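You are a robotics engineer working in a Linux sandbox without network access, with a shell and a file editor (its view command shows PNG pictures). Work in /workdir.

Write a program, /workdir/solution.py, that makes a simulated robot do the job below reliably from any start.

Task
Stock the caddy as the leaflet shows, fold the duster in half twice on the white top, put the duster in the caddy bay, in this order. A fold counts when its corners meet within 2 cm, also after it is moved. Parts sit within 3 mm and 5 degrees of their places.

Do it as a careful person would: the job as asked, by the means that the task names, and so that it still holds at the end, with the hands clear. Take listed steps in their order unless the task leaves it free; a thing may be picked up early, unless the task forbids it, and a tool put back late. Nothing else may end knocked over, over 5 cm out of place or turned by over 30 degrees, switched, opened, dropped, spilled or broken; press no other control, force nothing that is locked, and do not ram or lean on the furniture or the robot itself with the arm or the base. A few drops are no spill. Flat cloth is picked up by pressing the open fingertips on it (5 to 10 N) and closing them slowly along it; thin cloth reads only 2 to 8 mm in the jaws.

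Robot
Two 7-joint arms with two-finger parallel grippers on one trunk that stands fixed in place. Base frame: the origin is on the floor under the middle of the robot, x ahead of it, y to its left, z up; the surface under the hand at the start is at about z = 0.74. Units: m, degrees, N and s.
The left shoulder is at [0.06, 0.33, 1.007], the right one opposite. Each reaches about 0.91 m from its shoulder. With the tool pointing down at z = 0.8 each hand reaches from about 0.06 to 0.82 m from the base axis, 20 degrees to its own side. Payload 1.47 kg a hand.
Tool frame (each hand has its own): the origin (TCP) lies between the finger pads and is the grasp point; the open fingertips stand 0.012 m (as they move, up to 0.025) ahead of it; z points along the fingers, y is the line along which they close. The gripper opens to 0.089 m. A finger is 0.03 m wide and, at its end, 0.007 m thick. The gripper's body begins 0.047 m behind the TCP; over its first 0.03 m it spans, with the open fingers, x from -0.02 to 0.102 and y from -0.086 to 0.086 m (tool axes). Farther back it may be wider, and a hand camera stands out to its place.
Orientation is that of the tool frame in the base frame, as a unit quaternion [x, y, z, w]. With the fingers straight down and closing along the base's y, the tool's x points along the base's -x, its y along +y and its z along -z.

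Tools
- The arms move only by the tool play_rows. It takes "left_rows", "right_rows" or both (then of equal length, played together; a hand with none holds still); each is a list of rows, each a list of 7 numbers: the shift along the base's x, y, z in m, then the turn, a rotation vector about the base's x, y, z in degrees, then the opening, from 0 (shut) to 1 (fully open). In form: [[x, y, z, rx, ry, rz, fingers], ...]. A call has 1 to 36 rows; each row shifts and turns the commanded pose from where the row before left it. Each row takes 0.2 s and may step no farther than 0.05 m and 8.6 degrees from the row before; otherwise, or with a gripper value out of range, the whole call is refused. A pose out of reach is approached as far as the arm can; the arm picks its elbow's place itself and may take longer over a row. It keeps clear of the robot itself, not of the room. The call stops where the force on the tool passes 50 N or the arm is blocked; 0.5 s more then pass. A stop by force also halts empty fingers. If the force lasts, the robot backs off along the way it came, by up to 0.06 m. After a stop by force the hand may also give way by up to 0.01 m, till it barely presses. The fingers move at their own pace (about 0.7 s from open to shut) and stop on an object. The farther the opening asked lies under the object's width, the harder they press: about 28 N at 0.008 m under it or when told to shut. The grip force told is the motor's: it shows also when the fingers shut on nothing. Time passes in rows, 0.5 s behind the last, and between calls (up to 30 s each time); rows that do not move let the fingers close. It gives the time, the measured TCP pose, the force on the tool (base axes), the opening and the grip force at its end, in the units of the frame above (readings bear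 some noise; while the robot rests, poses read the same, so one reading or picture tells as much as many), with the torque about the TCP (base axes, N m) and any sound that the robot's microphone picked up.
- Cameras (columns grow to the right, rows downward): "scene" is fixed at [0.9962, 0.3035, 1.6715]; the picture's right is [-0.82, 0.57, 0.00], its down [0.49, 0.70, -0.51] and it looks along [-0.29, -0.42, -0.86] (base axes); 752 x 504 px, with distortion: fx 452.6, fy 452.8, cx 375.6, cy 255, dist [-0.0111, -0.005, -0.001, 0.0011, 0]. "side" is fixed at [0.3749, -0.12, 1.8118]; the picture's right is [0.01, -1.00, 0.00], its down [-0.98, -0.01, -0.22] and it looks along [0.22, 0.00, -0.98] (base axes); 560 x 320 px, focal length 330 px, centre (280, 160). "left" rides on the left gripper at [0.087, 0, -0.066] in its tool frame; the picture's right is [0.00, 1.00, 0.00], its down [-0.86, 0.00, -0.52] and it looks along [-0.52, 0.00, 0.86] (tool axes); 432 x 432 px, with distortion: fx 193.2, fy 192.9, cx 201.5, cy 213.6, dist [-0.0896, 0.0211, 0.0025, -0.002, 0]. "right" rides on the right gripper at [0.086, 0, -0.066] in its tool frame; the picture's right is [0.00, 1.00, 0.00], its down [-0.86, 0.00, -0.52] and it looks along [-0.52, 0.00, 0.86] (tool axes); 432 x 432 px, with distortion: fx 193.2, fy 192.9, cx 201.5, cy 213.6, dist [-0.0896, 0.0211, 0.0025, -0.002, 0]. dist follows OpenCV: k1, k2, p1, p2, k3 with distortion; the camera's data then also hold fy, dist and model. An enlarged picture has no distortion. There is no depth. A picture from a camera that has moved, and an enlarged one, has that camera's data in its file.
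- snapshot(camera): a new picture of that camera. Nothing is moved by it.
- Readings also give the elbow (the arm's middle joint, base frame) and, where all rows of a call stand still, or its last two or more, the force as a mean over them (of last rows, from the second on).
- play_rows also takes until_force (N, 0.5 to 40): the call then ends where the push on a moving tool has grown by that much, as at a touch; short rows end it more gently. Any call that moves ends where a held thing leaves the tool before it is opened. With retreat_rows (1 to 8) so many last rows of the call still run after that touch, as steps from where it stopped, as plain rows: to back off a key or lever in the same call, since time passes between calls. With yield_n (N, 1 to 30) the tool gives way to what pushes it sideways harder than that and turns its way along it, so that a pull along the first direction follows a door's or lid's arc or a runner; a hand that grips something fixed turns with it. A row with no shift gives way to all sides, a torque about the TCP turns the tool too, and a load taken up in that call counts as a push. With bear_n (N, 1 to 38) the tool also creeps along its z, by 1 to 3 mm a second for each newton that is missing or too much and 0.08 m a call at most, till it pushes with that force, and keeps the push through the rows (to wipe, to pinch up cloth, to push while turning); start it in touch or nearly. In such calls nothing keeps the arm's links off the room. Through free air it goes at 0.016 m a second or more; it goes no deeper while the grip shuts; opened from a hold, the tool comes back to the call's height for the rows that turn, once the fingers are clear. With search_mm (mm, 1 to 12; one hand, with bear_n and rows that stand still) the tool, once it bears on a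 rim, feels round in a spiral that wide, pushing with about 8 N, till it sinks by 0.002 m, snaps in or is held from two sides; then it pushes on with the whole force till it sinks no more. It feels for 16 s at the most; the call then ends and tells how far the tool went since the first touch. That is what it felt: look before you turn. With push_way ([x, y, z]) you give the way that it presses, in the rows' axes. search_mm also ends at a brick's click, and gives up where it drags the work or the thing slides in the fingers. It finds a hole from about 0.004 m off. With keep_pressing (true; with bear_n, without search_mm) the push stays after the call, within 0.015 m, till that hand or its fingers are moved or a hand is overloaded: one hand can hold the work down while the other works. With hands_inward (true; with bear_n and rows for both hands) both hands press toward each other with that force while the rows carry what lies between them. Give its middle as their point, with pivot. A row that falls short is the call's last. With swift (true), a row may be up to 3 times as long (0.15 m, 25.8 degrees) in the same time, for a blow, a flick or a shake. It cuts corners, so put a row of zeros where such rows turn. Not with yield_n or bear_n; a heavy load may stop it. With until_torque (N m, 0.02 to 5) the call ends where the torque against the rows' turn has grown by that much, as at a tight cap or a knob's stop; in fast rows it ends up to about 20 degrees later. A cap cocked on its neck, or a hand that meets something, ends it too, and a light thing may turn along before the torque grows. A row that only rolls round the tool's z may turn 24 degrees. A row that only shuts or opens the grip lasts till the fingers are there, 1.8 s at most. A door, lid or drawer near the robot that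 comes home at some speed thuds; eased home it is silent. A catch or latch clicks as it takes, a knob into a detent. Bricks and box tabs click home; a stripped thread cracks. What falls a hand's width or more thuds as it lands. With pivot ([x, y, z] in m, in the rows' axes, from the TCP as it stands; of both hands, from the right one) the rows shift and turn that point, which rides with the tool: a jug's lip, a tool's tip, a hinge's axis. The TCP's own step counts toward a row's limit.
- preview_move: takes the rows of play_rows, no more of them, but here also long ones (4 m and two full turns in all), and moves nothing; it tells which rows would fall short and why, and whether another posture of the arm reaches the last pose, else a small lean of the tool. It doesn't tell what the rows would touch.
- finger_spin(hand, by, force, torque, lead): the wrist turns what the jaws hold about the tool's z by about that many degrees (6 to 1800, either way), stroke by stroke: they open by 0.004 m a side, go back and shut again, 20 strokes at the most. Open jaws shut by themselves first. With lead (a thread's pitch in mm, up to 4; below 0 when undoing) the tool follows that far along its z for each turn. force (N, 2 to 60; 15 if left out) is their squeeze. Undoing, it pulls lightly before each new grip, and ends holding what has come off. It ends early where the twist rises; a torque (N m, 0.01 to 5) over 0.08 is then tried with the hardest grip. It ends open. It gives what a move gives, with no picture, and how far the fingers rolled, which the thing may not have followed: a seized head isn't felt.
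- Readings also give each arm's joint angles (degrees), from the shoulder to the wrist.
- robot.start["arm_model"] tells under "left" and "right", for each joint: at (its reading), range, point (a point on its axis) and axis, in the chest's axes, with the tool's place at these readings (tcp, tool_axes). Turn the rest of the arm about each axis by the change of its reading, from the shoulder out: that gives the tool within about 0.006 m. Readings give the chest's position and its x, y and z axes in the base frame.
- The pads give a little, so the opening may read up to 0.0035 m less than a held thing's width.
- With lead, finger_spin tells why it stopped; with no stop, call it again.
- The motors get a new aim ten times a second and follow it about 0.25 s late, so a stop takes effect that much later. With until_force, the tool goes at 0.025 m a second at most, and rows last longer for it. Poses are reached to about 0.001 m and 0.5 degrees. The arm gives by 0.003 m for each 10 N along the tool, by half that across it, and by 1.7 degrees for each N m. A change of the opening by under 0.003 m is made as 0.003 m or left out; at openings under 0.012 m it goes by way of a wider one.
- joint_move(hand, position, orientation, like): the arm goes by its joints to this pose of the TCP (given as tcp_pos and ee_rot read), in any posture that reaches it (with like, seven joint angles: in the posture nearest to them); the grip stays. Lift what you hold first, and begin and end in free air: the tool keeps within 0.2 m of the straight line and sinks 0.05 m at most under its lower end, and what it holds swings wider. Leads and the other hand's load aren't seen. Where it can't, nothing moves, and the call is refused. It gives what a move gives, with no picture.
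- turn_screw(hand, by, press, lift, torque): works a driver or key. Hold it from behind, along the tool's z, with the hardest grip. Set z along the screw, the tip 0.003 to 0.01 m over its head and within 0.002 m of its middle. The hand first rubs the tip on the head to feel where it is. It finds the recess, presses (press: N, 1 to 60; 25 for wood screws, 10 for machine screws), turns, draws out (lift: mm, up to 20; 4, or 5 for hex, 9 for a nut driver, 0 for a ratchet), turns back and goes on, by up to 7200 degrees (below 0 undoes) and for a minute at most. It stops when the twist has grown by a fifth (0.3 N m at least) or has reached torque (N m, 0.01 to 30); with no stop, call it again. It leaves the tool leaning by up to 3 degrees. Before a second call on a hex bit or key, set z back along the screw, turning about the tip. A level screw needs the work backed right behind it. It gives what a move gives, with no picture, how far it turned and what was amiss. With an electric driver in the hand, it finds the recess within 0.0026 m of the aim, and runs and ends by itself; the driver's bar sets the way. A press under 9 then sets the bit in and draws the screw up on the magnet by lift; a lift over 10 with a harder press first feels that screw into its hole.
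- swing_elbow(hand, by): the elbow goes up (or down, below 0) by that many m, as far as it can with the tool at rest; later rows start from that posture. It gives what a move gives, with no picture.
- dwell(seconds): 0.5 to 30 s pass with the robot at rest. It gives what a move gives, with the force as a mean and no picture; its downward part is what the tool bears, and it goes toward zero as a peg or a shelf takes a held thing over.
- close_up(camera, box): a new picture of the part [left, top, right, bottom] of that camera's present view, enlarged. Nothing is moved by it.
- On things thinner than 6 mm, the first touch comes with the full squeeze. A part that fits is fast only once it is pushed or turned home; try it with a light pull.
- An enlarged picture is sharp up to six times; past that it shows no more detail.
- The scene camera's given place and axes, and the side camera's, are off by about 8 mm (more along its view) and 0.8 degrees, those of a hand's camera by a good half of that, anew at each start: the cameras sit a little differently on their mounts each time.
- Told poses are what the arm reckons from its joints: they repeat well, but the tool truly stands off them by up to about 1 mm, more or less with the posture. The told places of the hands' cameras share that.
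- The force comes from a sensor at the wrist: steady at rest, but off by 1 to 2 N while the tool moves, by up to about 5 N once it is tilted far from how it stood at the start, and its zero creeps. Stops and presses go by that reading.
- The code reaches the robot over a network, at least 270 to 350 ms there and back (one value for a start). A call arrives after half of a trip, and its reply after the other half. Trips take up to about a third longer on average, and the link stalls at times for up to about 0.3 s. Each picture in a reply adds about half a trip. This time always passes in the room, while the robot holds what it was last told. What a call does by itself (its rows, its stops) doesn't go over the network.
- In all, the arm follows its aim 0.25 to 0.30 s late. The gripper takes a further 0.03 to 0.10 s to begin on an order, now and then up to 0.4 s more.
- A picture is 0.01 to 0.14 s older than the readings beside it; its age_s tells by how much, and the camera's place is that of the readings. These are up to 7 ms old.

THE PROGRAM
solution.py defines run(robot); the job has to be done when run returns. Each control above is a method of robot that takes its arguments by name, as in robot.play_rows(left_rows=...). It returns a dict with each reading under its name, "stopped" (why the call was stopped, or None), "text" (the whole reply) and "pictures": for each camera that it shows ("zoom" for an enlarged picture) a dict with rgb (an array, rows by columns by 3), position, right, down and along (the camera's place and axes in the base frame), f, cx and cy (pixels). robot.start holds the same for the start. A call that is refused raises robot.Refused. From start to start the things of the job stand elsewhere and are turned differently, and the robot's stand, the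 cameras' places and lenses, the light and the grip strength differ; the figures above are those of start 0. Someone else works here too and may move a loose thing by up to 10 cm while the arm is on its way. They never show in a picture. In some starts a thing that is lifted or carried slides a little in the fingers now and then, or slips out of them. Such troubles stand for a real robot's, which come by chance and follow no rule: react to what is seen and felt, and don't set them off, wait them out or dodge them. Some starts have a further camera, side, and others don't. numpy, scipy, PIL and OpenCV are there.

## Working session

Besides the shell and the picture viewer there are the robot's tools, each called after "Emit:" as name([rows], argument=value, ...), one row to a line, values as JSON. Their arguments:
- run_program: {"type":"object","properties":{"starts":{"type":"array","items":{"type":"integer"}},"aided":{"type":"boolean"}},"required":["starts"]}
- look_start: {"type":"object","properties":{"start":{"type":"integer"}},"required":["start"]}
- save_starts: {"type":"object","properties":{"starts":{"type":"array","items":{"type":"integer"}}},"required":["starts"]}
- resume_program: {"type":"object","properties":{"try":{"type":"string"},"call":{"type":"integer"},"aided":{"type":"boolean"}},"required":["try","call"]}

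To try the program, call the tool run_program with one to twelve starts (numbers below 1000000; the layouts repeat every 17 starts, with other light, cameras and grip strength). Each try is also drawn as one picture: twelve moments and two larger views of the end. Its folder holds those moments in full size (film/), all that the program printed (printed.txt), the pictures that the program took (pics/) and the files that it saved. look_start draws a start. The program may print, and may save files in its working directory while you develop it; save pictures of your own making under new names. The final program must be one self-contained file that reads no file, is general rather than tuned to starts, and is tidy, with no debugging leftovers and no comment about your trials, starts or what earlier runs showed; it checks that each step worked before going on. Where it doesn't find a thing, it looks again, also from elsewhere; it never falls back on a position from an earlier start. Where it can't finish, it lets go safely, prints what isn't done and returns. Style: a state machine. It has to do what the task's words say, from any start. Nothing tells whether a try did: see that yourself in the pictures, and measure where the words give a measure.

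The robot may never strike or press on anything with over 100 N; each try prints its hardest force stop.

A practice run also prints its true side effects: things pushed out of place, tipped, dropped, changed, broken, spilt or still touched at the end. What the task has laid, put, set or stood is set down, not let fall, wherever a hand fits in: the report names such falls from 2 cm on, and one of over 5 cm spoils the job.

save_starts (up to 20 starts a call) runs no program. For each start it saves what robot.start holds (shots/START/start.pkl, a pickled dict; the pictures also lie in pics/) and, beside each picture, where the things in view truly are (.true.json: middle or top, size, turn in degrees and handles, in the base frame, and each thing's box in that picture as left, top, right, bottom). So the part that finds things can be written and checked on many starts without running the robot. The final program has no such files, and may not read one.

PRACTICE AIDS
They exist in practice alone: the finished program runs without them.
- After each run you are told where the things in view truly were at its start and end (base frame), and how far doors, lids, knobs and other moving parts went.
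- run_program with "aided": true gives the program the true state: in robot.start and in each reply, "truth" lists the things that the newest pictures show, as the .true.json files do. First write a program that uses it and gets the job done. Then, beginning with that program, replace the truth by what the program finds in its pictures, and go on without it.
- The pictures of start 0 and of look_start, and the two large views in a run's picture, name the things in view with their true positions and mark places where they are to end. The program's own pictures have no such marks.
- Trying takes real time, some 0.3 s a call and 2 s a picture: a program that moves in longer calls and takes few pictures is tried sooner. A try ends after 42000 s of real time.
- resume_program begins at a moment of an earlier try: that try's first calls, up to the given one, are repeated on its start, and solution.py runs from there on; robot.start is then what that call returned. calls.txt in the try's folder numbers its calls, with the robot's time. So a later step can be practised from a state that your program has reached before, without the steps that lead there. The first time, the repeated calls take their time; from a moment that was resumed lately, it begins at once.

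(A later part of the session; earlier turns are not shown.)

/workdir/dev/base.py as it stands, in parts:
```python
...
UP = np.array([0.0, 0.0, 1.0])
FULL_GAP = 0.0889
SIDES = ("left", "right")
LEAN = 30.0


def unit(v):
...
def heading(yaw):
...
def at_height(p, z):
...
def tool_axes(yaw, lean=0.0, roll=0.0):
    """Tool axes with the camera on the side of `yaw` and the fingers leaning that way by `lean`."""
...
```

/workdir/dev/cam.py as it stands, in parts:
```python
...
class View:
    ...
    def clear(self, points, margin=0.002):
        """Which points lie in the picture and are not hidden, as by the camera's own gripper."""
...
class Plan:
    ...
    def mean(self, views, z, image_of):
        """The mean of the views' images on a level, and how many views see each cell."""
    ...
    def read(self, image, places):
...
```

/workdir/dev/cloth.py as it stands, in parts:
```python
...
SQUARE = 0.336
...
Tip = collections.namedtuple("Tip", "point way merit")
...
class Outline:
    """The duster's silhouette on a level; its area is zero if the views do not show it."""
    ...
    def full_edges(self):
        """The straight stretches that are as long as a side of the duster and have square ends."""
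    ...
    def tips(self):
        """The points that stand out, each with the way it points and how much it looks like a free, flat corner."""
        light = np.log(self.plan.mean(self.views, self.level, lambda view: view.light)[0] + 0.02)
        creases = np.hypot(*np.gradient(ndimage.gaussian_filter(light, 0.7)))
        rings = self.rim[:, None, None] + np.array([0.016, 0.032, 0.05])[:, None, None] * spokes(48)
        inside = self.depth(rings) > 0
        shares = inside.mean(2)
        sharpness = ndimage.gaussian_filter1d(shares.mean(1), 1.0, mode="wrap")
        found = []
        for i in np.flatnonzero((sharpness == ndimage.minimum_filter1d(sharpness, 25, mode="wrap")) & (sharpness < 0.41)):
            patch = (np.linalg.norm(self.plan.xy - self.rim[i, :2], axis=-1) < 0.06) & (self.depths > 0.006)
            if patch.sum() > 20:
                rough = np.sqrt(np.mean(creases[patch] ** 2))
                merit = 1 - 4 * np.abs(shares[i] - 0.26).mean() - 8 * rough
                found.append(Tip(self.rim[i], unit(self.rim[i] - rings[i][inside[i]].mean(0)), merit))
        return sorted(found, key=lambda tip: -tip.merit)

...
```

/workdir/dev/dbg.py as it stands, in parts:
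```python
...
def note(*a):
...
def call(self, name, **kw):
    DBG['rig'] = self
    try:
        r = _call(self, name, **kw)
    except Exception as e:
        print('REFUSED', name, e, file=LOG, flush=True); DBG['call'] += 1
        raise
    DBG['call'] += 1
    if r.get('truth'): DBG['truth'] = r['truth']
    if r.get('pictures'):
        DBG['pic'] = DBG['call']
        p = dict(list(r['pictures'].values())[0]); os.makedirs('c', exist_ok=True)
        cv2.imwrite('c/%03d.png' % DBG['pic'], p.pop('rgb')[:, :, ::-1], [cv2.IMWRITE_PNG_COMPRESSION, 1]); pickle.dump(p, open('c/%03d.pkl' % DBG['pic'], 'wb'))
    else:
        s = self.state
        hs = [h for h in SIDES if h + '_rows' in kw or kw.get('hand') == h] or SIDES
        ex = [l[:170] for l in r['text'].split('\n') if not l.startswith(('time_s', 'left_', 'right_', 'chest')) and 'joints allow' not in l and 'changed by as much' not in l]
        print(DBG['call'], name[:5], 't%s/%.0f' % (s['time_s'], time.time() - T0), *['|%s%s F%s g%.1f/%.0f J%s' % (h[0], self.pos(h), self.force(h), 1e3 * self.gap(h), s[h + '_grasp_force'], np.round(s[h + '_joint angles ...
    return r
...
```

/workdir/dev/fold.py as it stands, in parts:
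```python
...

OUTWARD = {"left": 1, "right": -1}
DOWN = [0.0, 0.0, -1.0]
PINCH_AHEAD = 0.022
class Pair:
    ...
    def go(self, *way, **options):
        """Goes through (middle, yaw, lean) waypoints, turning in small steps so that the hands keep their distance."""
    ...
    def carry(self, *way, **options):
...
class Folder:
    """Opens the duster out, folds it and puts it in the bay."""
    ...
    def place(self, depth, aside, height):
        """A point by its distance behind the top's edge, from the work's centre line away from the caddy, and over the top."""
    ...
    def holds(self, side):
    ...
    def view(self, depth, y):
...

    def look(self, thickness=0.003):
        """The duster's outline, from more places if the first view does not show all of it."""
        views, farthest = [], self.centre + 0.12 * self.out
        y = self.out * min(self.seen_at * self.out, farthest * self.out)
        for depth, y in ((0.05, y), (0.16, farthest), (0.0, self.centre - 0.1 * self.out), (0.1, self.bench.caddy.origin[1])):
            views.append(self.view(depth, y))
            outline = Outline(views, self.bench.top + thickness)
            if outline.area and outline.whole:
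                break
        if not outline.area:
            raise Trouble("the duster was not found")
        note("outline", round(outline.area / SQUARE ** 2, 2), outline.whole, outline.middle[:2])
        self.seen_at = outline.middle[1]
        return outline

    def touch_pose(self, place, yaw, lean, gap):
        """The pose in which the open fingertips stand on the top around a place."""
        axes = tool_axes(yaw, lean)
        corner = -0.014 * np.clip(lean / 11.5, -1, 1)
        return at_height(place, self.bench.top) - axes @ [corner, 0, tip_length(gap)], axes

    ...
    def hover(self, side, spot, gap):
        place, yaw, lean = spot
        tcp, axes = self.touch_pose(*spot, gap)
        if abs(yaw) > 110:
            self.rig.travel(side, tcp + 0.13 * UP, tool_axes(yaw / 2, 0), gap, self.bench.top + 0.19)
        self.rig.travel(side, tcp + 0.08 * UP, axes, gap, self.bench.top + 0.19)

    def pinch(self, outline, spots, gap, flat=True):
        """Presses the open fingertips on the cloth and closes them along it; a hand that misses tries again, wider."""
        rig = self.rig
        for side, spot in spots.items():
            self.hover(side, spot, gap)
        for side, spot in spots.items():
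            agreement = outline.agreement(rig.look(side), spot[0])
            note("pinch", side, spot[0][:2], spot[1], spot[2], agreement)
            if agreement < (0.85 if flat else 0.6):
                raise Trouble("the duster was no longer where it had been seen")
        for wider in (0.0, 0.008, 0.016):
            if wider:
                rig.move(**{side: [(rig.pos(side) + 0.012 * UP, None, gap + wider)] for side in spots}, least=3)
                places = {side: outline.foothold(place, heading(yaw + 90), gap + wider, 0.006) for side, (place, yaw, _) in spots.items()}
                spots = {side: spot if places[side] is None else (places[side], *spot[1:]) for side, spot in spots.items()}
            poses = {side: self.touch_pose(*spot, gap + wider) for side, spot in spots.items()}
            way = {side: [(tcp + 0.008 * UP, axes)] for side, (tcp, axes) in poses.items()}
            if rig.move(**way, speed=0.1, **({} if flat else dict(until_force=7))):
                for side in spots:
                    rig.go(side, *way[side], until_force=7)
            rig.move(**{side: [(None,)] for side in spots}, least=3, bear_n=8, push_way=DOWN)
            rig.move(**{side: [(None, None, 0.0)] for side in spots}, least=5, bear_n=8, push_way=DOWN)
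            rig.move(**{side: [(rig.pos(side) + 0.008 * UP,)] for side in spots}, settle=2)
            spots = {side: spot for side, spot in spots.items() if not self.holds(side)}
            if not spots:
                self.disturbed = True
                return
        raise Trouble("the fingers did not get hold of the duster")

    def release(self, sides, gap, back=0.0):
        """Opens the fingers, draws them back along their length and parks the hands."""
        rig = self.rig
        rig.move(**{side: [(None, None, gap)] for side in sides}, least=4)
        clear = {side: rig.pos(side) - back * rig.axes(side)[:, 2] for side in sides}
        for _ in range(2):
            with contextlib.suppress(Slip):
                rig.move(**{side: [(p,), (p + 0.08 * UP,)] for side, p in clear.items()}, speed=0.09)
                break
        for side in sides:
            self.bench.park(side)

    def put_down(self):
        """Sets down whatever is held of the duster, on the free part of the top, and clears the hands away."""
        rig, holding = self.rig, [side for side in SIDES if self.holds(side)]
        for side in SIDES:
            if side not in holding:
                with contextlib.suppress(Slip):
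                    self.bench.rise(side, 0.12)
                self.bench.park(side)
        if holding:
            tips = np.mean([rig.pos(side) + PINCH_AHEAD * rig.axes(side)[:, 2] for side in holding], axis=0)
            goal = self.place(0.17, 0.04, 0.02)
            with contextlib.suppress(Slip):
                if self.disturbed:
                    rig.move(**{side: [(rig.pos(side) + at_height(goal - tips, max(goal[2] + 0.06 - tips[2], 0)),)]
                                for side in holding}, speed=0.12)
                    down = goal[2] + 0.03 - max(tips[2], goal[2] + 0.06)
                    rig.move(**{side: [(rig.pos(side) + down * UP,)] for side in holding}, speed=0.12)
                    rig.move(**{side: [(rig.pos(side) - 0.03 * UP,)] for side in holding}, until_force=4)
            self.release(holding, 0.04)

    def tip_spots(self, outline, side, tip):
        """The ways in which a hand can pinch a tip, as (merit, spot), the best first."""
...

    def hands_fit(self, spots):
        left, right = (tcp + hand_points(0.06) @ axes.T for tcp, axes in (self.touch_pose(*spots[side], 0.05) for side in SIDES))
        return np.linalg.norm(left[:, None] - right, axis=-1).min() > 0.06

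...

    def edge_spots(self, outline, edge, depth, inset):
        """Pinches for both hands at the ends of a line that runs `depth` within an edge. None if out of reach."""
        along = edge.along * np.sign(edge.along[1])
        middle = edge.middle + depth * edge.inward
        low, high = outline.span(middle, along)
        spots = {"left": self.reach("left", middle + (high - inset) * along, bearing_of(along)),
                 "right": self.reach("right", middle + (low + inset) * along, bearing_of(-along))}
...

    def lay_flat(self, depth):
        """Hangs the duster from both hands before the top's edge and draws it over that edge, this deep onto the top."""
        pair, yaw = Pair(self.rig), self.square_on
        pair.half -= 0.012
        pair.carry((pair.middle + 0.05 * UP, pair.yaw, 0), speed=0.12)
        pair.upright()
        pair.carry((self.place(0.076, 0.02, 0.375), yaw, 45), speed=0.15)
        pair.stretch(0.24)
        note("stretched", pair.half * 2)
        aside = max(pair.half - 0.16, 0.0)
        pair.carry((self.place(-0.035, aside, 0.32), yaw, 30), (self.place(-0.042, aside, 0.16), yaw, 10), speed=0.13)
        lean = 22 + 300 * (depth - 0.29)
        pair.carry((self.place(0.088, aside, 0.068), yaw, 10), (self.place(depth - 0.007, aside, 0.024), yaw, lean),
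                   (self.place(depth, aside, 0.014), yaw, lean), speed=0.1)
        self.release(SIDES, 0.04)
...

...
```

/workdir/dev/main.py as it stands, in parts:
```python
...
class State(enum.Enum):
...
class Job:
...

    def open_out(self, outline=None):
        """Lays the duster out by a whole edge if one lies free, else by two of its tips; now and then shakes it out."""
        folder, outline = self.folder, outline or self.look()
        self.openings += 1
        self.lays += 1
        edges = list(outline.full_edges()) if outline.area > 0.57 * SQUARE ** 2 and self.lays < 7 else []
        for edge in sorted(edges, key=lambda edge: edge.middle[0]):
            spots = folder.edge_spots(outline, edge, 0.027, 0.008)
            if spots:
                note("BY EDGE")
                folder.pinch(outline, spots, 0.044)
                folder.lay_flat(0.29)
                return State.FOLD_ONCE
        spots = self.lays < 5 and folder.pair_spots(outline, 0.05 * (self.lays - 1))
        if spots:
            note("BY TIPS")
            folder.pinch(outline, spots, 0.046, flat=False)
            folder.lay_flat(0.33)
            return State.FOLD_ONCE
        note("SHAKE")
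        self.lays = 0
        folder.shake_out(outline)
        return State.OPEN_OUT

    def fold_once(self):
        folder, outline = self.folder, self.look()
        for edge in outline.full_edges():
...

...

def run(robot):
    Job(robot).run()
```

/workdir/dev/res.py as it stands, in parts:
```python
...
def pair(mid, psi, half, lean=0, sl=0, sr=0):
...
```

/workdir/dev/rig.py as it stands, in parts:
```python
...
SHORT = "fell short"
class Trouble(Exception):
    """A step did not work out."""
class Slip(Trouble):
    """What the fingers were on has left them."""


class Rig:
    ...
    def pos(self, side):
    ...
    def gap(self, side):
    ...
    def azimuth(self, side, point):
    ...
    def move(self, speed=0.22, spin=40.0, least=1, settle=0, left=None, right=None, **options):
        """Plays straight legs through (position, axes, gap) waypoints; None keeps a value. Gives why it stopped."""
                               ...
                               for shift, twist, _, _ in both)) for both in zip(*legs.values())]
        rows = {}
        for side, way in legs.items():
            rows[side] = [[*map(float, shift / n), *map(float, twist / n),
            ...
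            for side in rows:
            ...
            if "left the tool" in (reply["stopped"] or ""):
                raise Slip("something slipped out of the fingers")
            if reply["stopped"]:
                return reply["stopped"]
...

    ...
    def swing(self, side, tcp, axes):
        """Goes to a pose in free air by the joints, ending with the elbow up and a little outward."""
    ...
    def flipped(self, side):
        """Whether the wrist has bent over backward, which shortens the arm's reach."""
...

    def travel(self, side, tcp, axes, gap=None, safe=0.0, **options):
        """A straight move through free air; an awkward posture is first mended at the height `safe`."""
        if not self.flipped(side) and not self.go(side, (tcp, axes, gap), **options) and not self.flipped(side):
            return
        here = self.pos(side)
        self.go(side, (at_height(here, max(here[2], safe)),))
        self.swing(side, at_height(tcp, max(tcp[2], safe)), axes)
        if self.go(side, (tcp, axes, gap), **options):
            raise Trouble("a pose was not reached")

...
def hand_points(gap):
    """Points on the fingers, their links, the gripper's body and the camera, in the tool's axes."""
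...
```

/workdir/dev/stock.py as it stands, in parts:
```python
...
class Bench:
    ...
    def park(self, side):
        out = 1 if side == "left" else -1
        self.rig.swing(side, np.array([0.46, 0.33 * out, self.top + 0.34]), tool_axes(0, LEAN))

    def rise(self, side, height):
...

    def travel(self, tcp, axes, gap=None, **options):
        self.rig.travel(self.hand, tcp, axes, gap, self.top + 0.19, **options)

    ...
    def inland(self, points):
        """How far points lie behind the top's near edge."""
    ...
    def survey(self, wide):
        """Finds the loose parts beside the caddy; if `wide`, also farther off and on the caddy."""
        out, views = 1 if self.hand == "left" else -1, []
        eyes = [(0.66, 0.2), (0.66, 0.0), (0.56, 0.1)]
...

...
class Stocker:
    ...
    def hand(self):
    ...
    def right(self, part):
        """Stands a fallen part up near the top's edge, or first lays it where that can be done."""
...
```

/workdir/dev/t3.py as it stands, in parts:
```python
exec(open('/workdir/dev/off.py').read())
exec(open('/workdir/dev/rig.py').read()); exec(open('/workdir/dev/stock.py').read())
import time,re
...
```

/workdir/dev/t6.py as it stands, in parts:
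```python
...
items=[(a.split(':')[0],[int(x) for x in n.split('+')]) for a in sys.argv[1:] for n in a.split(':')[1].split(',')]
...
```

View /workdir/v/a.png

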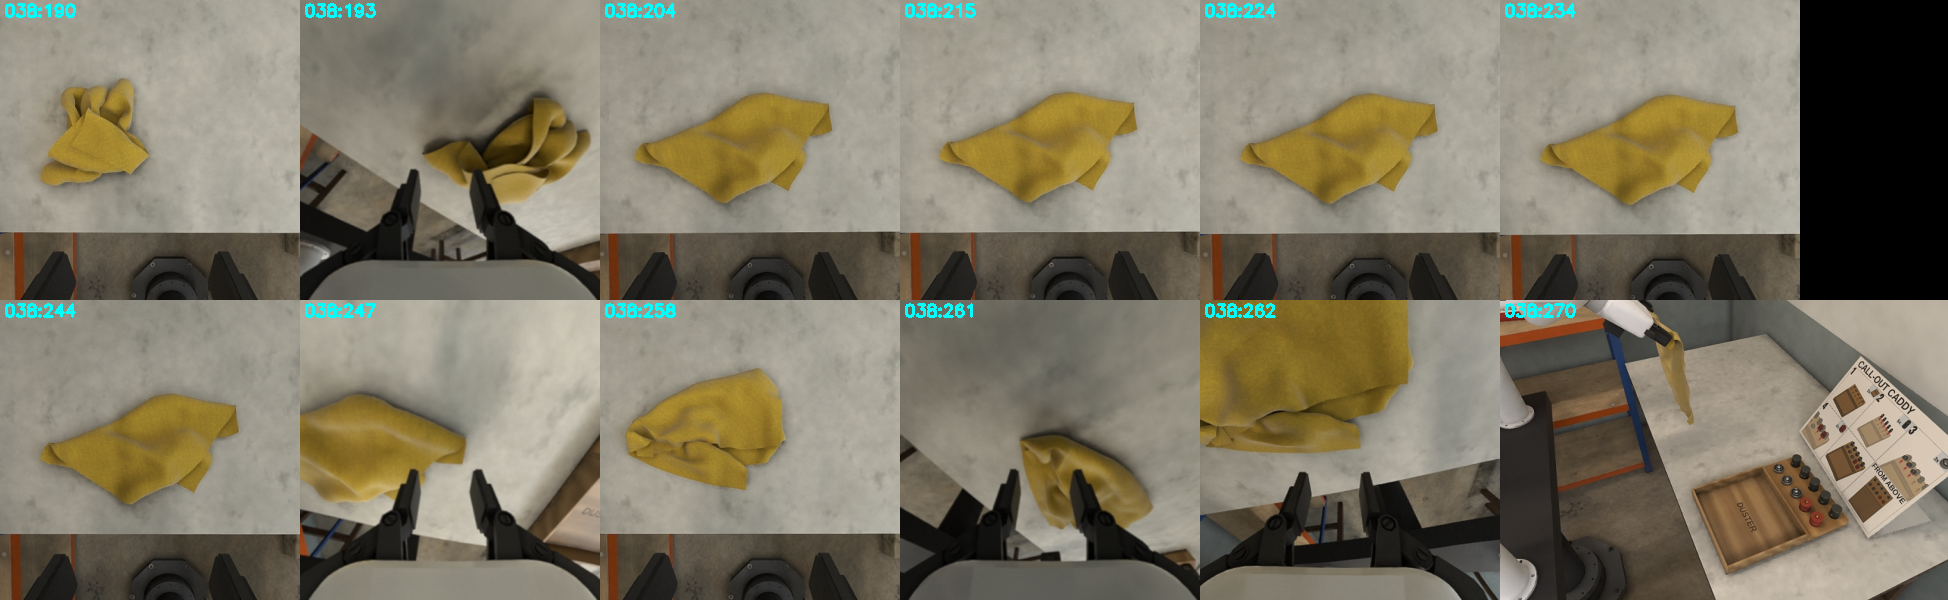

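```bash
cd /workdir/dev; grep -n "travel(" stock.py | cut -c1-150; python3 - <<'EOF'
s=open('rig.py').read()
old=s[s.index("        if not self.flipped(side) and not self.go(side, (tcp, axes, gap), **options)"):s.index("        here = self.pos(side)\n        self.go(side, (at_height(here, max")]
s=s.replace(old,'''        if not self.flipped(side):
            stopped = self.go(side, (tcp, axes, gap))
            if stopped and (stopped != SHORT or "other arm" in self.state["text"]):
                raise Trouble("the hand's way was not free")
            if not stopped and not self.flipped(side):
                return
''')
s=s.replace("def travel(self, side, tcp, axes, gap=None, safe=0.0, **options):","def travel(self, side, tcp, axes, gap, safe):")
s=s.replace("        if self.go(side, (tcp, axes, gap), **options):\n            raise Trouble(\"a pose","        if self.go(side, (tcp, axes, gap)):\n            raise Trouble(\"a pose")
open('rig.py','w').write(s)
s=open('stock.py').read()
s=s.replace('''    def travel(self, tcp, axes, gap=None, **options):
        self.rig.travel(self.hand, tcp, axes, gap, self.top + 0.19, **options)''','''    def travel(self, tcp, axes, gap=None, side=None):
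        self.rig.travel(side or self.hand, tcp, axes, gap, self.top + 0.19)''')
s=s.replace('''        out = 1 if side == "left" else -1
        self.rig.swing(side, np.array([0.46, 0.33 * out, self.top + 0.34]), tool_axes(0, LEAN))''','''        place = np.array([0.46, 0.33 * OUTWARD[side], self.top + 0.34])
        if math.dist(self.rig.pos(side), place) > 0.01:
            self.rig.swing(side, place, tool_axes(0, LEAN))''')
s=s.replace('''out, views = 1 if self.hand == "left" else -1, []''','''out, views = OUTWARD[self.hand], []''')
open('stock.py','w').write(s)
s=open('base.py').read()
s=s.replace('SIDES = ("left", "right")\n','SIDES = ("left", "right")\nOUTWARD = {"left": 1, "right": -1}\n')
open('base.py','w').write(s)
s=open('dbg.py').read()
s=s.replace("'left_', 'right_', 'chest'))","'left_', 'right_', 'chest', 'stops so far'))")
open('dbg.py','w').write(s)

s=open('fold.py').read()
s=s.replace('OUTWARD = {"left": 1, "right": -1}\n','')
s=s.replace('''        place, yaw, lean = spot
        tcp, axes = self.touch_pose(*spot, gap)
        if abs(yaw) > 110:
            self.rig.travel(side, tcp + 0.13 * UP, tool_axes(yaw / 2, 0), gap, self.bench.top + 0.19)
        self.rig.travel(side, tcp + 0.08 * UP, axes, gap, self.bench.top + 0.19)
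''','''        """Brings the open fingers over a spot. A hand that has to turn far does so well to its own side."""
        tcp, axes = self.touch_pose(*spot, gap)
        if abs(spot[1]) > 125:
            beside = tcp + [-0.03, 0.14 * OUTWARD[side], 0.12]
            self.bench.travel(beside, tool_axes(100 * np.sign(spot[1])), gap, side)
            self.bench.travel(beside - [0, 0.05 * OUTWARD[side], 0.03], axes, gap, side)
        self.bench.travel(tcp + 0.08 * UP, axes, gap, side)
''')
s=s.replace('''        for side, spot in spots.items():
            self.hover(side, spot, gap)
''','''        if self.main in spots:
            self.hover(self.main, spots[self.main], gap)
        else:
            self.bench.park(self.main)
        if self.other in spots:
            self.hover(self.other, spots[self.other], gap)
''')
a=s.index("    def hands_fit"); b=s.index("    def edge_spots")
s=s[:a]+'''    def hands_fit(self, *poses):
        """Whether two hands and their wrists keep clear of each other."""
        hands = [tcp + hand_points(0.06) @ axes.T for tcp, axes in poses]
        wrists = [tcp - np.linspace(0.1, 0.25, 4)[:, None] * axes[:, 2] for tcp, axes in poses]
        return all(np.linalg.norm(a[:, None] - b, axis=-1).min() > room for (a, b), room in ((hands, 0.05), (wrists, 0.15)))

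    def tips_of(self, outline, whim):
        """The outline's tips; `whim` brings chance into their merits, so that a failed choice is not repeated for ever."""
        tips = [tip._replace(merit=tip.merit + whim * self.dice.normal()) for tip in outline.tips()]
        note("tips", [(t.point[:2].round(3).tolist(), round(float(t.merit), 2)) for t in tips])
        return tips

    def pair_spots(self, outline, whim):
        """Pinches on two clean tips that lie about as far apart as two corners do, or None."""
        tips = self.tips_of(outline, whim)
        ways = [[(tip, *way) for tip in tips for way in self.tip_spots(outline, side, tip)[:5] if way[0] > 0.45] for side in SIDES]
        pairs = [(merit_a + merit_b, left, right) for (a, merit_a, left), (b, merit_b, right) in itertools.product(*ways)
                 if 0.17 < math.dist(a.point, b.point) < 1.1 * SQUARE and unit(left[0] - right[0])[1] > 0.35]
        for _, *spots in sorted(pairs, key=lambda pair: -pair[0]):
            if self.hands_fit(*(self.touch_pose(*spot, 0.05) for spot in spots)):
                return dict(zip(SIDES, spots))
        return None

    def draw_out(self, outline, whim):
        """Lets the duster hang by one tip and draws it out along the top, away from the caddy. Gives the holding hand."""
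        rig, tips = self.rig, self.tips_of(outline, whim) + [Tip(outline.middle, heading(90), -1.0)]
        ways = [(merit + 0.5 * (side == self.other), side, spot) for side in SIDES for tip in tips
                for merit, spot in self.tip_spots(outline, side, tip)[:1]]
        if not ways:
            raise Trouble("the duster lies out of reach")
        _, side, spot = max(ways, key=lambda way: way[0])
        self.pinch(outline, {side: spot}, 0.046, flat=False)
        end, lean = (self.place(0.15, 0.32, 0.04), 10) if side == self.other else (self.place(0.15, 0.12, 0.04), 35)
        lifted, high = rig.pos(side) + 0.16 * UP, tool_axes(self.square_on, 45)
        rig.go(side, (lifted, tool_axes(rig.azimuth(side, lifted), 30)), (self.place(0.11, -0.13, 0.45), high), speed=0.16, settle=3)
        rig.go(side, (end + [0, -0.06 * self.out, 0.025], tool_axes(rig.azimuth(side, end), lean)), (end,), speed=0.13)
        self.seen_at = self.centre + 0.06 * self.out
        if not self.holds(side):
            raise Slip("the duster slipped out of the fingers")
        return side

    def take_second_tip(self, whim):
        """With one tip held and the rest drawn out, pinches a tip at the side; the farthest is the opposite corner."""
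        outline = Outline([self.view(0.05, self.seen_at)], self.bench.top + 0.006)
        if not outline.area:
            raise Trouble("the duster was not found")
        holding = self.rig.pos(self.other), self.rig.axes(self.other)
        held = at_height(holding[0], 0.0)
        tail = max(outline.rim, key=lambda point: math.dist(point, held))
        note("tail", tail[:2], math.dist(tail, held))
        ways = [(merit - 0.5 * (math.dist(tip.point, tail) < 0.07) - 3 * max(0.25 - math.dist(tip.point, held), 0), spot)
                for tip in self.tips_of(outline, whim) if math.dist(tip.point, held) > 0.17
                for merit, spot in self.tip_spots(outline, self.main, tip)]
        for _, spot in sorted(ways, key=lambda way: -way[0]):
            if self.hands_fit(holding, self.touch_pose(*spot, 0.05)):
                return self.pinch(outline, {self.main: spot}, 0.046, flat=False)
        raise Trouble("no second tip of the duster could be reached")

'''+s[b:]
s=s.replace('''        pair.half -= 0.012
        pair.carry((pair.middle + 0.05 * UP, pair.yaw, 0), speed=0.12)''','''        pair.half = max(pair.half - 0.012, 0.08)
        pair.carry((pair.middle + 0.05 * UP, pair.yaw, 0), speed=0.12)''')
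open('fold.py','w').write(s)
s=open('main.py').read()
a=s.index("    def open_out("); b=s.index("    def fold_once")
s=s[:a]+'''    def open_out(self, outline=None):
        """Lays the duster out by a whole edge if one lies free, else by two of its tips."""
        folder, outline = self.folder, outline or self.look()
        self.openings, self.lays = self.openings + 1, self.lays + 1
        share, whim = outline.area / SQUARE ** 2, min(0.02 * self.openings, 0.2)
        edges = sorted(outline.full_edges(), key=lambda edge: edge.middle[0]) if share > 0.57 and self.lays < 6 else []
        for spots in filter(None, (folder.edge_spots(outline, edge, 0.027, 0.008) for edge in edges)):
            note("BY EDGE")
            folder.pinch(outline, spots, 0.044)
            folder.lay_flat(0.29)
            return State.FOLD_ONCE
        spots = share > 0.45 and self.lays < 4 and folder.pair_spots(outline, whim)
        if spots:
            note("BY PAIR")
            folder.pinch(outline, spots, 0.046, flat=False)
        else:
            note("BY DRAW")
            self.lays = 0
            if folder.draw_out(outline, whim) == folder.main:
                folder.release([folder.main], 0.05)
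                return State.OPEN_OUT
            folder.take_second_tip(whim)
        folder.lay_flat(0.32)
        return State.FOLD_ONCE

'''+s[b:]
open('main.py','w').write(s)
EOF
./go 3 188 OPEN_OUT 5
```

```text
26:    def travel(self, tcp, axes, gap=None, **options):
27:        self.rig.travel(self.hand, tcp, axes, gap, self.top + 0.19, **options)
35:        self.travel(*next(pose for pose in poses if rig.slack(side, *pose) > 0.005), FULL_GAP)
67:                self.travel(*pose)
270:        bench.travel(at_height(over, max(rig.pos(side)[2], over[2])), axes, grip.gap)
431:                bench.travel(stand_off - axes @ self.held.foot, axes)
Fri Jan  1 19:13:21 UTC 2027
```

Emit:
resume_program(try="011_start3", call=188, aided=true)

```text
start 3: the program ran to its end; ended at 744 s after 130 calls; force stops 0; side effects: none; picture: runs/039_start3/film.png
truly, at the start (base frame, m): spare capacitor middle [0.548, -0.193, 0.766], turned -87.0 degrees; spare capacitor middle [0.653, -0.166, 0.766], turned -114.0 degrees; spare capacitor middle [0.678, 0.064, 0.766], turned -128.0 degrees; spare capacitor middle [0.766, -0.102, 0.766], turned -54.0 degrees; spare capacitor middle [0.764, -0.191, 0.766], turned -120.0 degrees; spare bearing middle [0.706, -0.071, 0.745], turned -85.0 degrees; spare bearing middle [0.596, -0.124, 0.745], turned -72.0 degrees; spare bearing middle [0.54, -0.128, 0.745], turned -92.0 degrees; rubber bobbin middle [0.624, -0.019, 0.753], turned -110.0 degrees; rubber bobbin middle [0.822, -0.156, 0.753], turned -71.0 degrees; duster middle [0.671, 0.211, 0.761], its own corners [[0.72, 0.25, 0.741], [0.786, 0.159, 0.742], [0.646, 0.246, 0.792], [0.588, 0.315, 0.744]], 22% lying open; white top top [0.845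, -0.065, 0.74], turned -90.0 degrees; caddy bay top [0.649, -0.375, 0.746], turned -90.0 degrees
truly, at the end (base frame, m): spare capacitor middle [0.857, -0.423, 0.772], turned -93.0 degrees; spare capacitor middle [0.858, -0.471, 0.772], turned -119.0 degrees; spare capacitor middle [0.857, -0.374, 0.772], turned -147.0 degrees; spare capacitor middle [0.857, -0.327, 0.772], turned -63.0 degrees; spare capacitor middle [0.857, -0.279, 0.772], turned -127.0 degrees; spare bearing middle [0.799, -0.326, 0.773], turned -98.0 degrees; spare bearing middle [0.799, -0.279, 0.773], turned -82.0 degrees; spare bearing middle [0.799, -0.375, 0.773], turned -105.0 degrees; rubber bobbin middle [0.798, -0.422, 0.781], turned -126.0 degrees; rubber bobbin middle [0.799, -0.471, 0.781], turned -78.0 degrees; duster middle [0.725, 0.024, 0.744], its own corners [[0.788, -0.108, 0.746], [0.569, -0.117, 0.751], [0.598, 0.206, 0.743], [0.793, 0.149, 0.742]], 78% lying open; white top top [0.845, -0.065, 0.74], turned -90.0 degrees; caddy bay top [0.65, -0.375, 0.746], turned -90.0 degrees; wooden caddy middle [0.711, -0.375, 0.769], turned -90.0 degrees
FOLD_ONCE: something slipped out of the fingers
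Not done: the duster is not folded twice and in the bay.
```

```bash
cd /workdir/dev; ./ll 039 "#|reach|short|stop|REF|left the" 230; ./show 7 250 039:189-320
```

```text
 # STATE OPEN_OUT 348.8
 # outline .21 True [.679 .220] TRUE [90,102,112,147,172,252]
 # BY DRAW
 # tips [([.644,.12],.62),([.782,.16],.42),([.598,.322],.39),([.654,.308],.1),([.768,.272],-.12)]
 # pinch left [.638 .148] 30 0 .816
 # tail [.618 .054] .287 TRUE [53,116,125,147,161,266] [[.61,.052,.745][.644,.157,.782][.701,.302,.741][.677,.157,.741]]
 # tips [([.746,.352],.85),([.702,.1],.62),([.618,.054],.48),([.634,.354],.37),([.68,.36],.08)]
 # pinch right [.672 .11 ] -105 -16 .970
 # stretched .235 TRUE [132,142,155,177,208,287] [[.573,-.143,1.049][.551,-.021,1.095][.629,.137,1.08][.573,-.02,.955]]
 # STATE FOLD_ONCE 438.2
 # outline .34 True [ .789 -.002] TRUE [128,146,147,160,202,267]
 # BY DRAW
 # tips [([.748,-.158],.85),([.668,-.028],.68),([.842,-.128],.34),([.782,.144],.22),([.872,.15],.1),([.884,.09],.11)]
 # pinch left [ .696 -.018] 105 -8 1.0
 # tail [.706 .012] .332 TRUE [25,207,224,228,230,337] [[.549,.158,.741][.733,.023,.741][.568,.174,.741][.67,.354,.741]]
 # tips [([.73,.024],.67),([.69,.012],.63),([.614,.342],.53),([.704,.358],.47),([.758,.182],.33)]
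 # pinch right [.702 .034] -105 -16 .992
 # stretched .308 TRUE [170,175,240,291,308,339] [[.547,-.037,.978][.614,-.123,1.115][.615,.1,.903][.598,.216,1.112]]
 # STATE FOLD_ONCE 531.1
 # outline .5 True [.769 .014] TRUE [148,169,243,287,316,338]
 # tips [([.626,.078],.92),([.83,.21],.72),([.872,.188],.72),([.67,-.062],.7),([.866,-.164],.53)]
 # BY PAIR
 # pinch left [.858 .162] -15 35 .941
 # pinch right [.656 .076] -90 -8 1.0
265 t578.7/885 |l[.859 .152 .769] F[ .8 -.2 -1. ] g37.6/0 ['stopped in row 2 (left hand): the held thing left the tool; the commanded pose is now the measured one']
 # TROUBLE something slipped out of the fingers
 # STATE FOLD_ONCE 594.7
 # outline .49 True [.758 .015] TRUE [149,172,226,286,308,329]
 # tips [([.81,.208],.7),([.85,.186],.63),([.622,.082],.65),([.66,-.058],.62),([.866,-.154],.47)]
 # BY PAIR
 # pinch left [.81 .176] 0 16 .938
 # pinch right [ .686 -.04 ] -45 0 1.0
 # stretched .239 TRUE [88,118,128,227,260,308] [[.571,-.095,1.095][.575,-.122,.98][.56,-.035,.982][.564,.165,1.09]]
 # STATE FOLD_ONCE 653.4
 # outline .32 True [ .790 -.031] TRUE [74,99,115,238,278,305]
 # edge -176.121 .298 [[-.153,.148][-.051,.15][.113,.124][.0,.0]]
 # BY DRAW
 # tips [([.79,.152],.62),([.7,-.064],.61),([.84,.152],.65),([.692,-.136],.51),([.702,-.17],.49),([.854,.106],.28),([.852,-.156],-.13)]
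 # pinch left [.792 .12 ] 0 16 .935
 # tail [ .684 -.022] .363 TRUE [170,178,192,211,275,373] [[.527,.093,.743][.681,-.021,.751][.696,.148,.754][.631,.348,.741]]
 # tips [([.532,.094],.89),([.68,-.022],.72),([.744,.028],.37),([.638,.36],.44),([.686,.358],.39)]
 # pinch right [.556 .114] -45 0 1.0
 # stretched .227 TRUE [229,232,244,319,354,362] [[.578,-.072,1.093][.591,-.105,.852][.631,.211,.873][.565,.157,1.089]]
```

View /workdir/v/a.png

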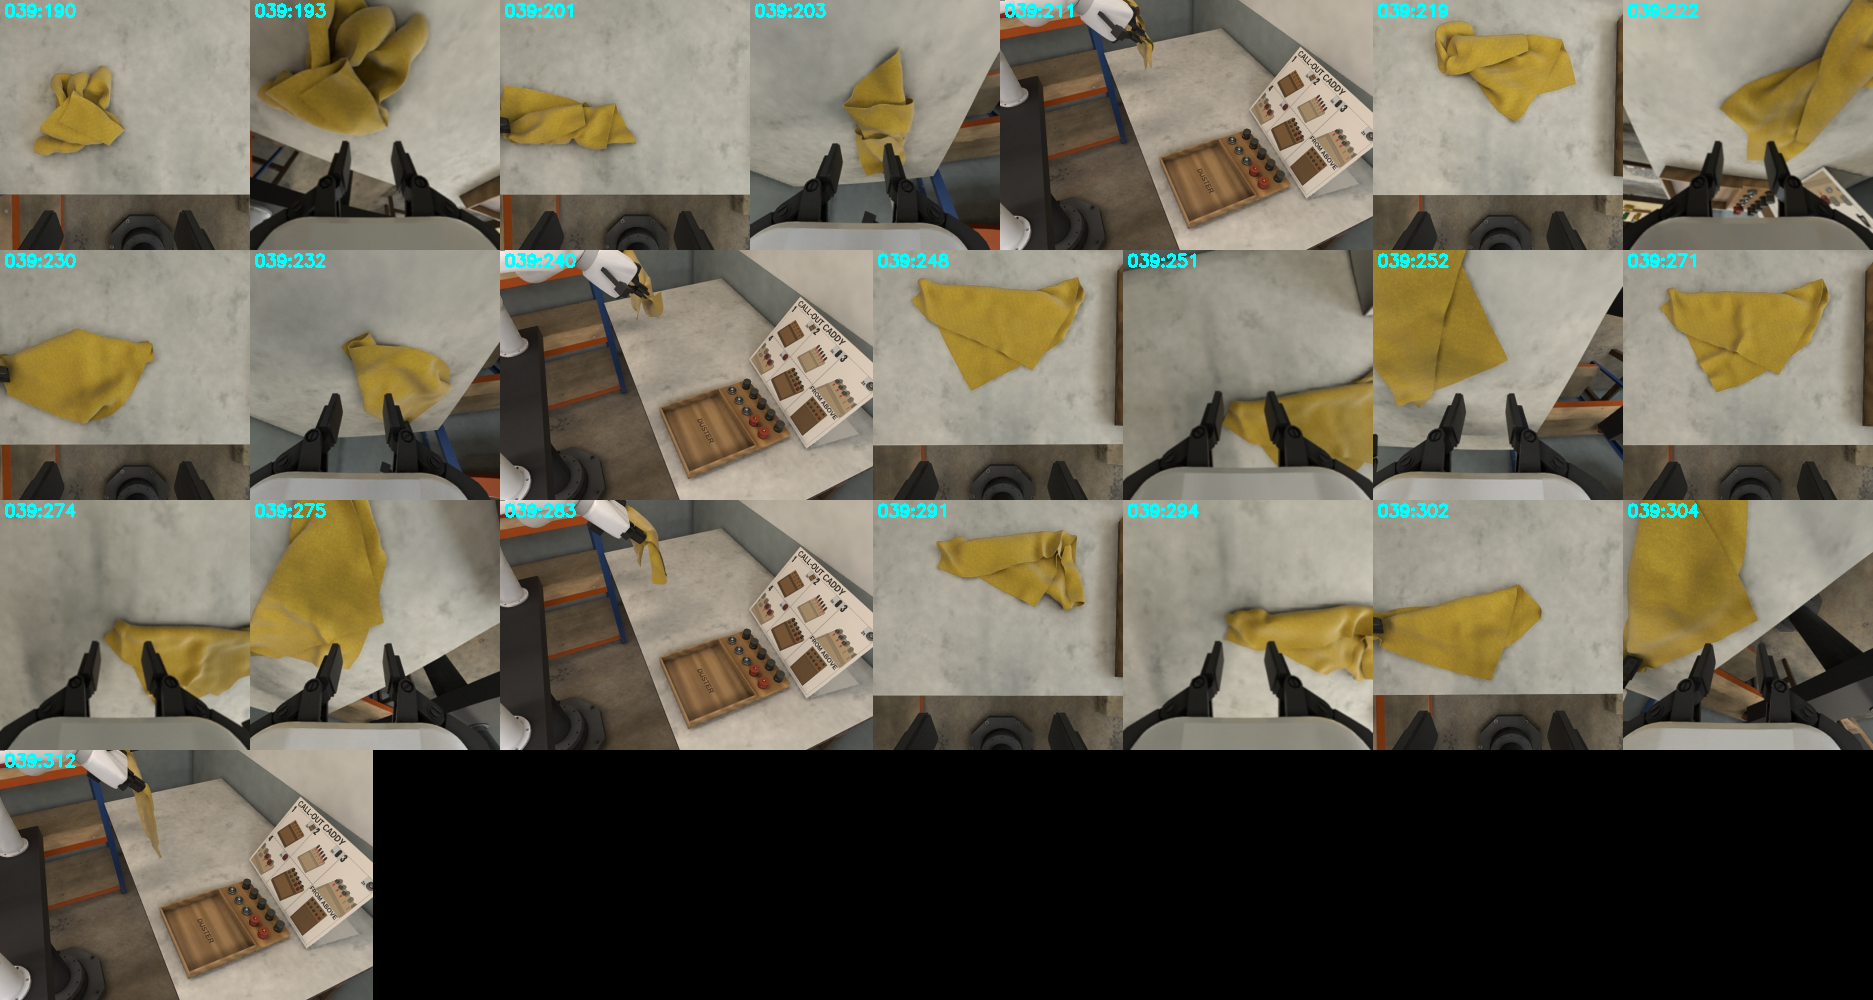

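```bash
cd /workdir/dev; ./ll 039 . 150 | grep -B4 "# stretched" | grep -v -E "pic|--|stretched" ; ./ll 039 "^(25[3-9]|26[0-5]) " 150
```

```text
207 t400.6/236 |r[.673 .117 .772] F[-.3 .3 .5] g11.7/27 
208 t402.3/247 |l[.647 .327 .826] F[-.1 -.3 .1] g3.3/28 |r[.672 .128 .826] F[.1 .3 .4] g11.7/27 
209 t406.0/266 |l[.556 .136 1.131] F[ 1.8 -.5 -.4] g3.3/28 |r[ .557 -.056 1.131] F[-.5 .3 .9] g11.7/26 
210 t408.4/280 |l[.556 .162 1.130] F[ 1.7 -1.8 -.4] g3.3/28 |r[ .556 -.081 1.131] F[-.3 1.8 .8] g11.2/26 TOUCH 
236 t498.6/608 |r[.703 .042 .778] F[-1.7 1.4 6.9] g4.0/28 
237 t500.2/616 |l[.649 .327 .829] F[ .2 .1 -.2] g2.4/13 |r[.701 .052 .822] F[.2 .4 .2] g2.9/28 
238 t504.1/636 |l[.556 .175 1.130] F[ 1.7 -.4 -.8] g2.4/14 |r[ .556 -.096 1.130] F[-.2 .1 1.3] g2.9/28 
239 t506.4/647 |l[.556 .198 1.130] F[ 1.5 -2. -.7] g2.4/14 |r[ .556 -.117 1.131 ] F[-.2 1.4 1.4] g2.9/28 TOUCH 
279 t622.1/996 |l[.816 .172 .771] F[-1.3 -3.7 1. ] g3.5/5 |r[ .686 -.037 .769] F[2.4 3.4 .4] g4.4/28 
280 t623.6/1004 |l[.81 .165 .818] F[-.1 -.4 -.5] g3.5/4 |r[ .691 -.030 .820] F[ .9 .2 -.1] g4.4/28 
281 t627.7/1024 |l[.556 .153 1.131 ] F[ 1.4 -1.3 -.1] g3.3/5 |r[ .556 -.072 1.130] F[-.2 -.1 1.4] g4.0/28 
282 t629.5/1031 |l[.557 .164 1.130] F[ 1.5 -2.4 -.4] g3.5/5 |r[ .556 -.083 1.130] F[-.4 1.5 1.3] g4.0/28 TOUCH 
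308 t715.9/1319 |r[.555 .116 .769] F[2.6 4. .7] g2.9/11 
309 t717.5/1326 |l[.640 .329 .823] F[-.7 -.4 -.1] g2.9/9 |r[.561 .124 .822] F[ 1.1 -.1 -.5] g2.4/10 
310 t721.4/1345 |l[.557 .147 1.130] F[ 1.3 -.5 -.8] g2.9/10 |r[ .556 -.067 1.130] F[-.2 -.2 1.2] g2.4/11 
311 t723.1/1353 |l[.557 .158 1.130] F[ 1.1 -2. -.4] g2.9/10 |r[ .555 -.077 1.131 ] F[-.4 1.1 1.3] g2.4/11 TOUCH 
253 t547.4/758 |l[.855 .162 .775 ] F[ .7 -.1 -.8] g46.4/0 |r[.655 .082 .772] F[.4 .3 .7] g45.5/0 
254 t549.0/763 |l[.856 .162 .769 ] F[-.9 .1 3.3] g46.4/0 |r[.656 .082 .766] F[-.4 -.8 5. ] g46.0/1 
255 t556.7/797 |l[.857 .161 .769] F[-2.2 .3 8.3] g0.0/2 |r[.658 .082 .768] F[ 1.3 -.8 8.3] g2.4/18 
256 t559.0/807 |l[.855 .161 .769] F[-.7 -.8 2.1] g0.0/2 |r[.655 .082 .769 ] F[.7 . .9] g2.4/18 
257 t560.5/813 |l[.855 .162 .780] F[ .4 . -.9] g53.9/0 
258 t561.7/818 |l[.856 .158 .774] F[ .4 -.1 -1. ] g53.9/0 
259 t563.2/824 |l[.857 .158 .768] F[-2.1 .6 4.2] g54.3/0 
260 t570.9/854 |l[.858 .156 .769] F[-1.2 .2 8.3] g0.0/8 
261 t572.4/860 |l[.857 .157 .770] F[ 1.2 -1.3 2.1] g0.0/8 
262 t573.9/866 |l[.856 .158 .779] F[ .6 -.2 -.9] g61.6/0 
263 t575.1/871 |l[.857 .154 .773] F[ .7 . -1. ] g61.6/0 
264 t576.7/877 |l[.858 .153 .766] F[-1.1 .4 4.2] g62.0/0 
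265 t578.7/885 |l[.859 .152 .769] F[ .8 -.2 -1. ] g37.6/0 ['stopped in row 2 (left hand): the held thing left the tool; the commanded pose is now the 
```

```bash
cd /workdir/dev; python3 - <<'EOF'
s=open('rig.py').read()
s=s.replace('''        rows = {}
        for side, way in legs.items():''','''        holding = any(self.gap(s) - self.asked[s] > 0.0018 and goals[s][2] <= self.asked[s] + 1e-6 for s in goals)
        rows = {}
        for side, way in legs.items():''')
s=s.replace('''                raise Slip("something slipped out of the fingers")
''','''                if holding:
                    raise Slip("something slipped out of the fingers")
                return self.move(speed, spin, least, settle, **{s: [goal] for s, goal in goals.items()}, **options)
''')
s=s.replace('"""What the fingers were on has left them."""','"""What the fingers held has left them."""')
open('rig.py','w').write(s)

s=open('cloth.py').read()
s=s.replace("(sharpness < 0.41)","(sharpness < 0.44)")
s=s.replace("merit = 1 - 4 * np.abs(shares[i] - 0.26).mean() - 8 * rough","merit = 0.7 + 2 * min(math.dist(self.rim[i], self.middle), 0.15) - 4 * np.abs(shares[i] - 0.25).mean() - 8 * rough")
open('cloth.py','w').write(s)

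s=open('fold.py').read()
s=s.replace('''        for _ in range(2):
            with contextlib.suppress(Slip):
                rig.move(**{side: [(p,), (p + 0.08 * UP,)] for side, p in clear.items()}, speed=0.09)
                break
''','''        rig.move(**{side: [(p,), (p + 0.08 * UP,)] for side, p in clear.items()}, speed=0.09)
''')
s=s.replace('''                with contextlib.suppress(Slip):
                    self.bench.rise(side, 0.12)
''','''                self.bench.rise(side, 0.12)
''')
s=s.replace('''        with contextlib.suppress(Slip):
            rig.go(side, (rig.pos(side) + 0.012 * UP, None, FULL_GAP))
        with contextlib.suppress(Slip):
            self.bench.rise(side, 0.11)
''','''        rig.go(side, (rig.pos(side) + 0.015 * UP, None, FULL_GAP), (rig.pos(side) + 0.09 * UP,))
''')
s=s.replace('''    def lay_flat(self, depth):
        """Hangs the duster from both hands before the top's edge and draws it over that edge, this deep onto the top."""''','''    def lay_flat(self, shift):
        """Hangs the duster from both hands before the top's edge and draws it over that edge onto the top."""''')
s=s.replace("aside = max(pair.half - 0.16, 0.0)","aside = pair.half - 0.16 + shift")
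s=s.replace("pair.carry((self.place(0.076, 0.02, 0.375), yaw, 45), speed=0.15)","pair.carry((self.place(0.076, shift / 2, 0.375), yaw, 45), speed=0.15)")
s=s.replace('''        lean = 22 + 300 * (depth - 0.29)
        pair.carry((self.place(0.088, aside, 0.068), yaw, 10), (self.place(depth - 0.007, aside, 0.024), yaw, lean),
                   (self.place(depth, aside, 0.014), yaw, lean), speed=0.1)''','''        pair.carry((self.place(0.088, aside, 0.068), yaw, 10), (self.place(0.283, aside, 0.024), yaw, 25),
                   (self.place(0.29, aside, 0.014), yaw, 25), speed=0.1)''')
s=s.replace('''        ways = [(merit - 0.5 * (math.dist(tip.point, tail) < 0.07) - 3 * max(0.25 - math.dist(tip.point, held), 0), spot)
''','''        opposite = np.interp(math.dist(tail, held), (0.29, 0.35), (0.0, 0.7))
        ways = [(merit - opposite * (math.dist(tip.point, tail) < 0.06) - 3 * max(0.24 - math.dist(tip.point, held), 0), spot)
''')
s=s.replace("if way[0] > 0.45]","if way[0] > 0.62]")
open('fold.py','w').write(s)
s=open('main.py').read()
s=s.replace("folder.lay_flat(0.29)","folder.lay_flat(0.0)").replace("folder.lay_flat(0.32)","folder.lay_flat(0.1)")
s=s.replace('''        spots = share > 0.45 and''','''        outline = folder.look_closer(outline)
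        spots = share > 0.45 and''')
open('main.py','w').write(s)
s=open('fold.py').read()
s=s.replace('''    def touch_pose(self''','''    def look_closer(self, outline):
        """Adds a view from above the duster's far side, which trims off what only seems to be covered by raised folds."""
        view = self.view(min(self.bench.inland(outline.rim).max() - 0.04, 0.26), self.seen_from())
        closer = Outline(outline.views + [view], outline.level)
        return closer if closer.area else outline

    def touch_pose(self''')
s=s.replace('''        views, farthest = [], self.centre + 0.12 * self.out
        y = self.out * min(self.seen_at * self.out, farthest * self.out)
        for depth, y in ((0.05, y), (0.16, farthest), (0.0, self.centre - 0.1 * self.out), (0.1, self.bench.caddy.origin[1])):
''','''        views = []
        for depth, y in ((0.05, self.seen_from()), (0.16, self.centre + 0.12 * self.out), (0.0, self.centre - 0.1 * self.out),
                         (0.1, self.bench.caddy.origin[1])):
''')
s=s.replace('''    def look(self, thickness''','''    def seen_from(self):
        """The y at which the camera is as nearly over the duster as it gets beside the other hand."""
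        return self.out * min(self.seen_at * self.out, self.centre * self.out + 0.12)

    def look(self, thickness''')
open('fold.py','w').write(s)
s=open('r1.py').read()
s=s.replace('''def run(robot):
''','''_init = Folder.__init__
def init(self, bench):
    _init(self, bench); self.dice = np.random.default_rng(int(bench.rig.lens['right']['rgb'].sum()) + int(bench.rig.state['time_s']))
Folder.__init__ = init
def run(robot):
''')
open('r1.py','w').write(s)
EOF
./go 3 188 OPEN_OUT 8; python3 t6.py 039:190,201,219,230,248,271,291,302 038:204
```

```text
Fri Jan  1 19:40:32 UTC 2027
```

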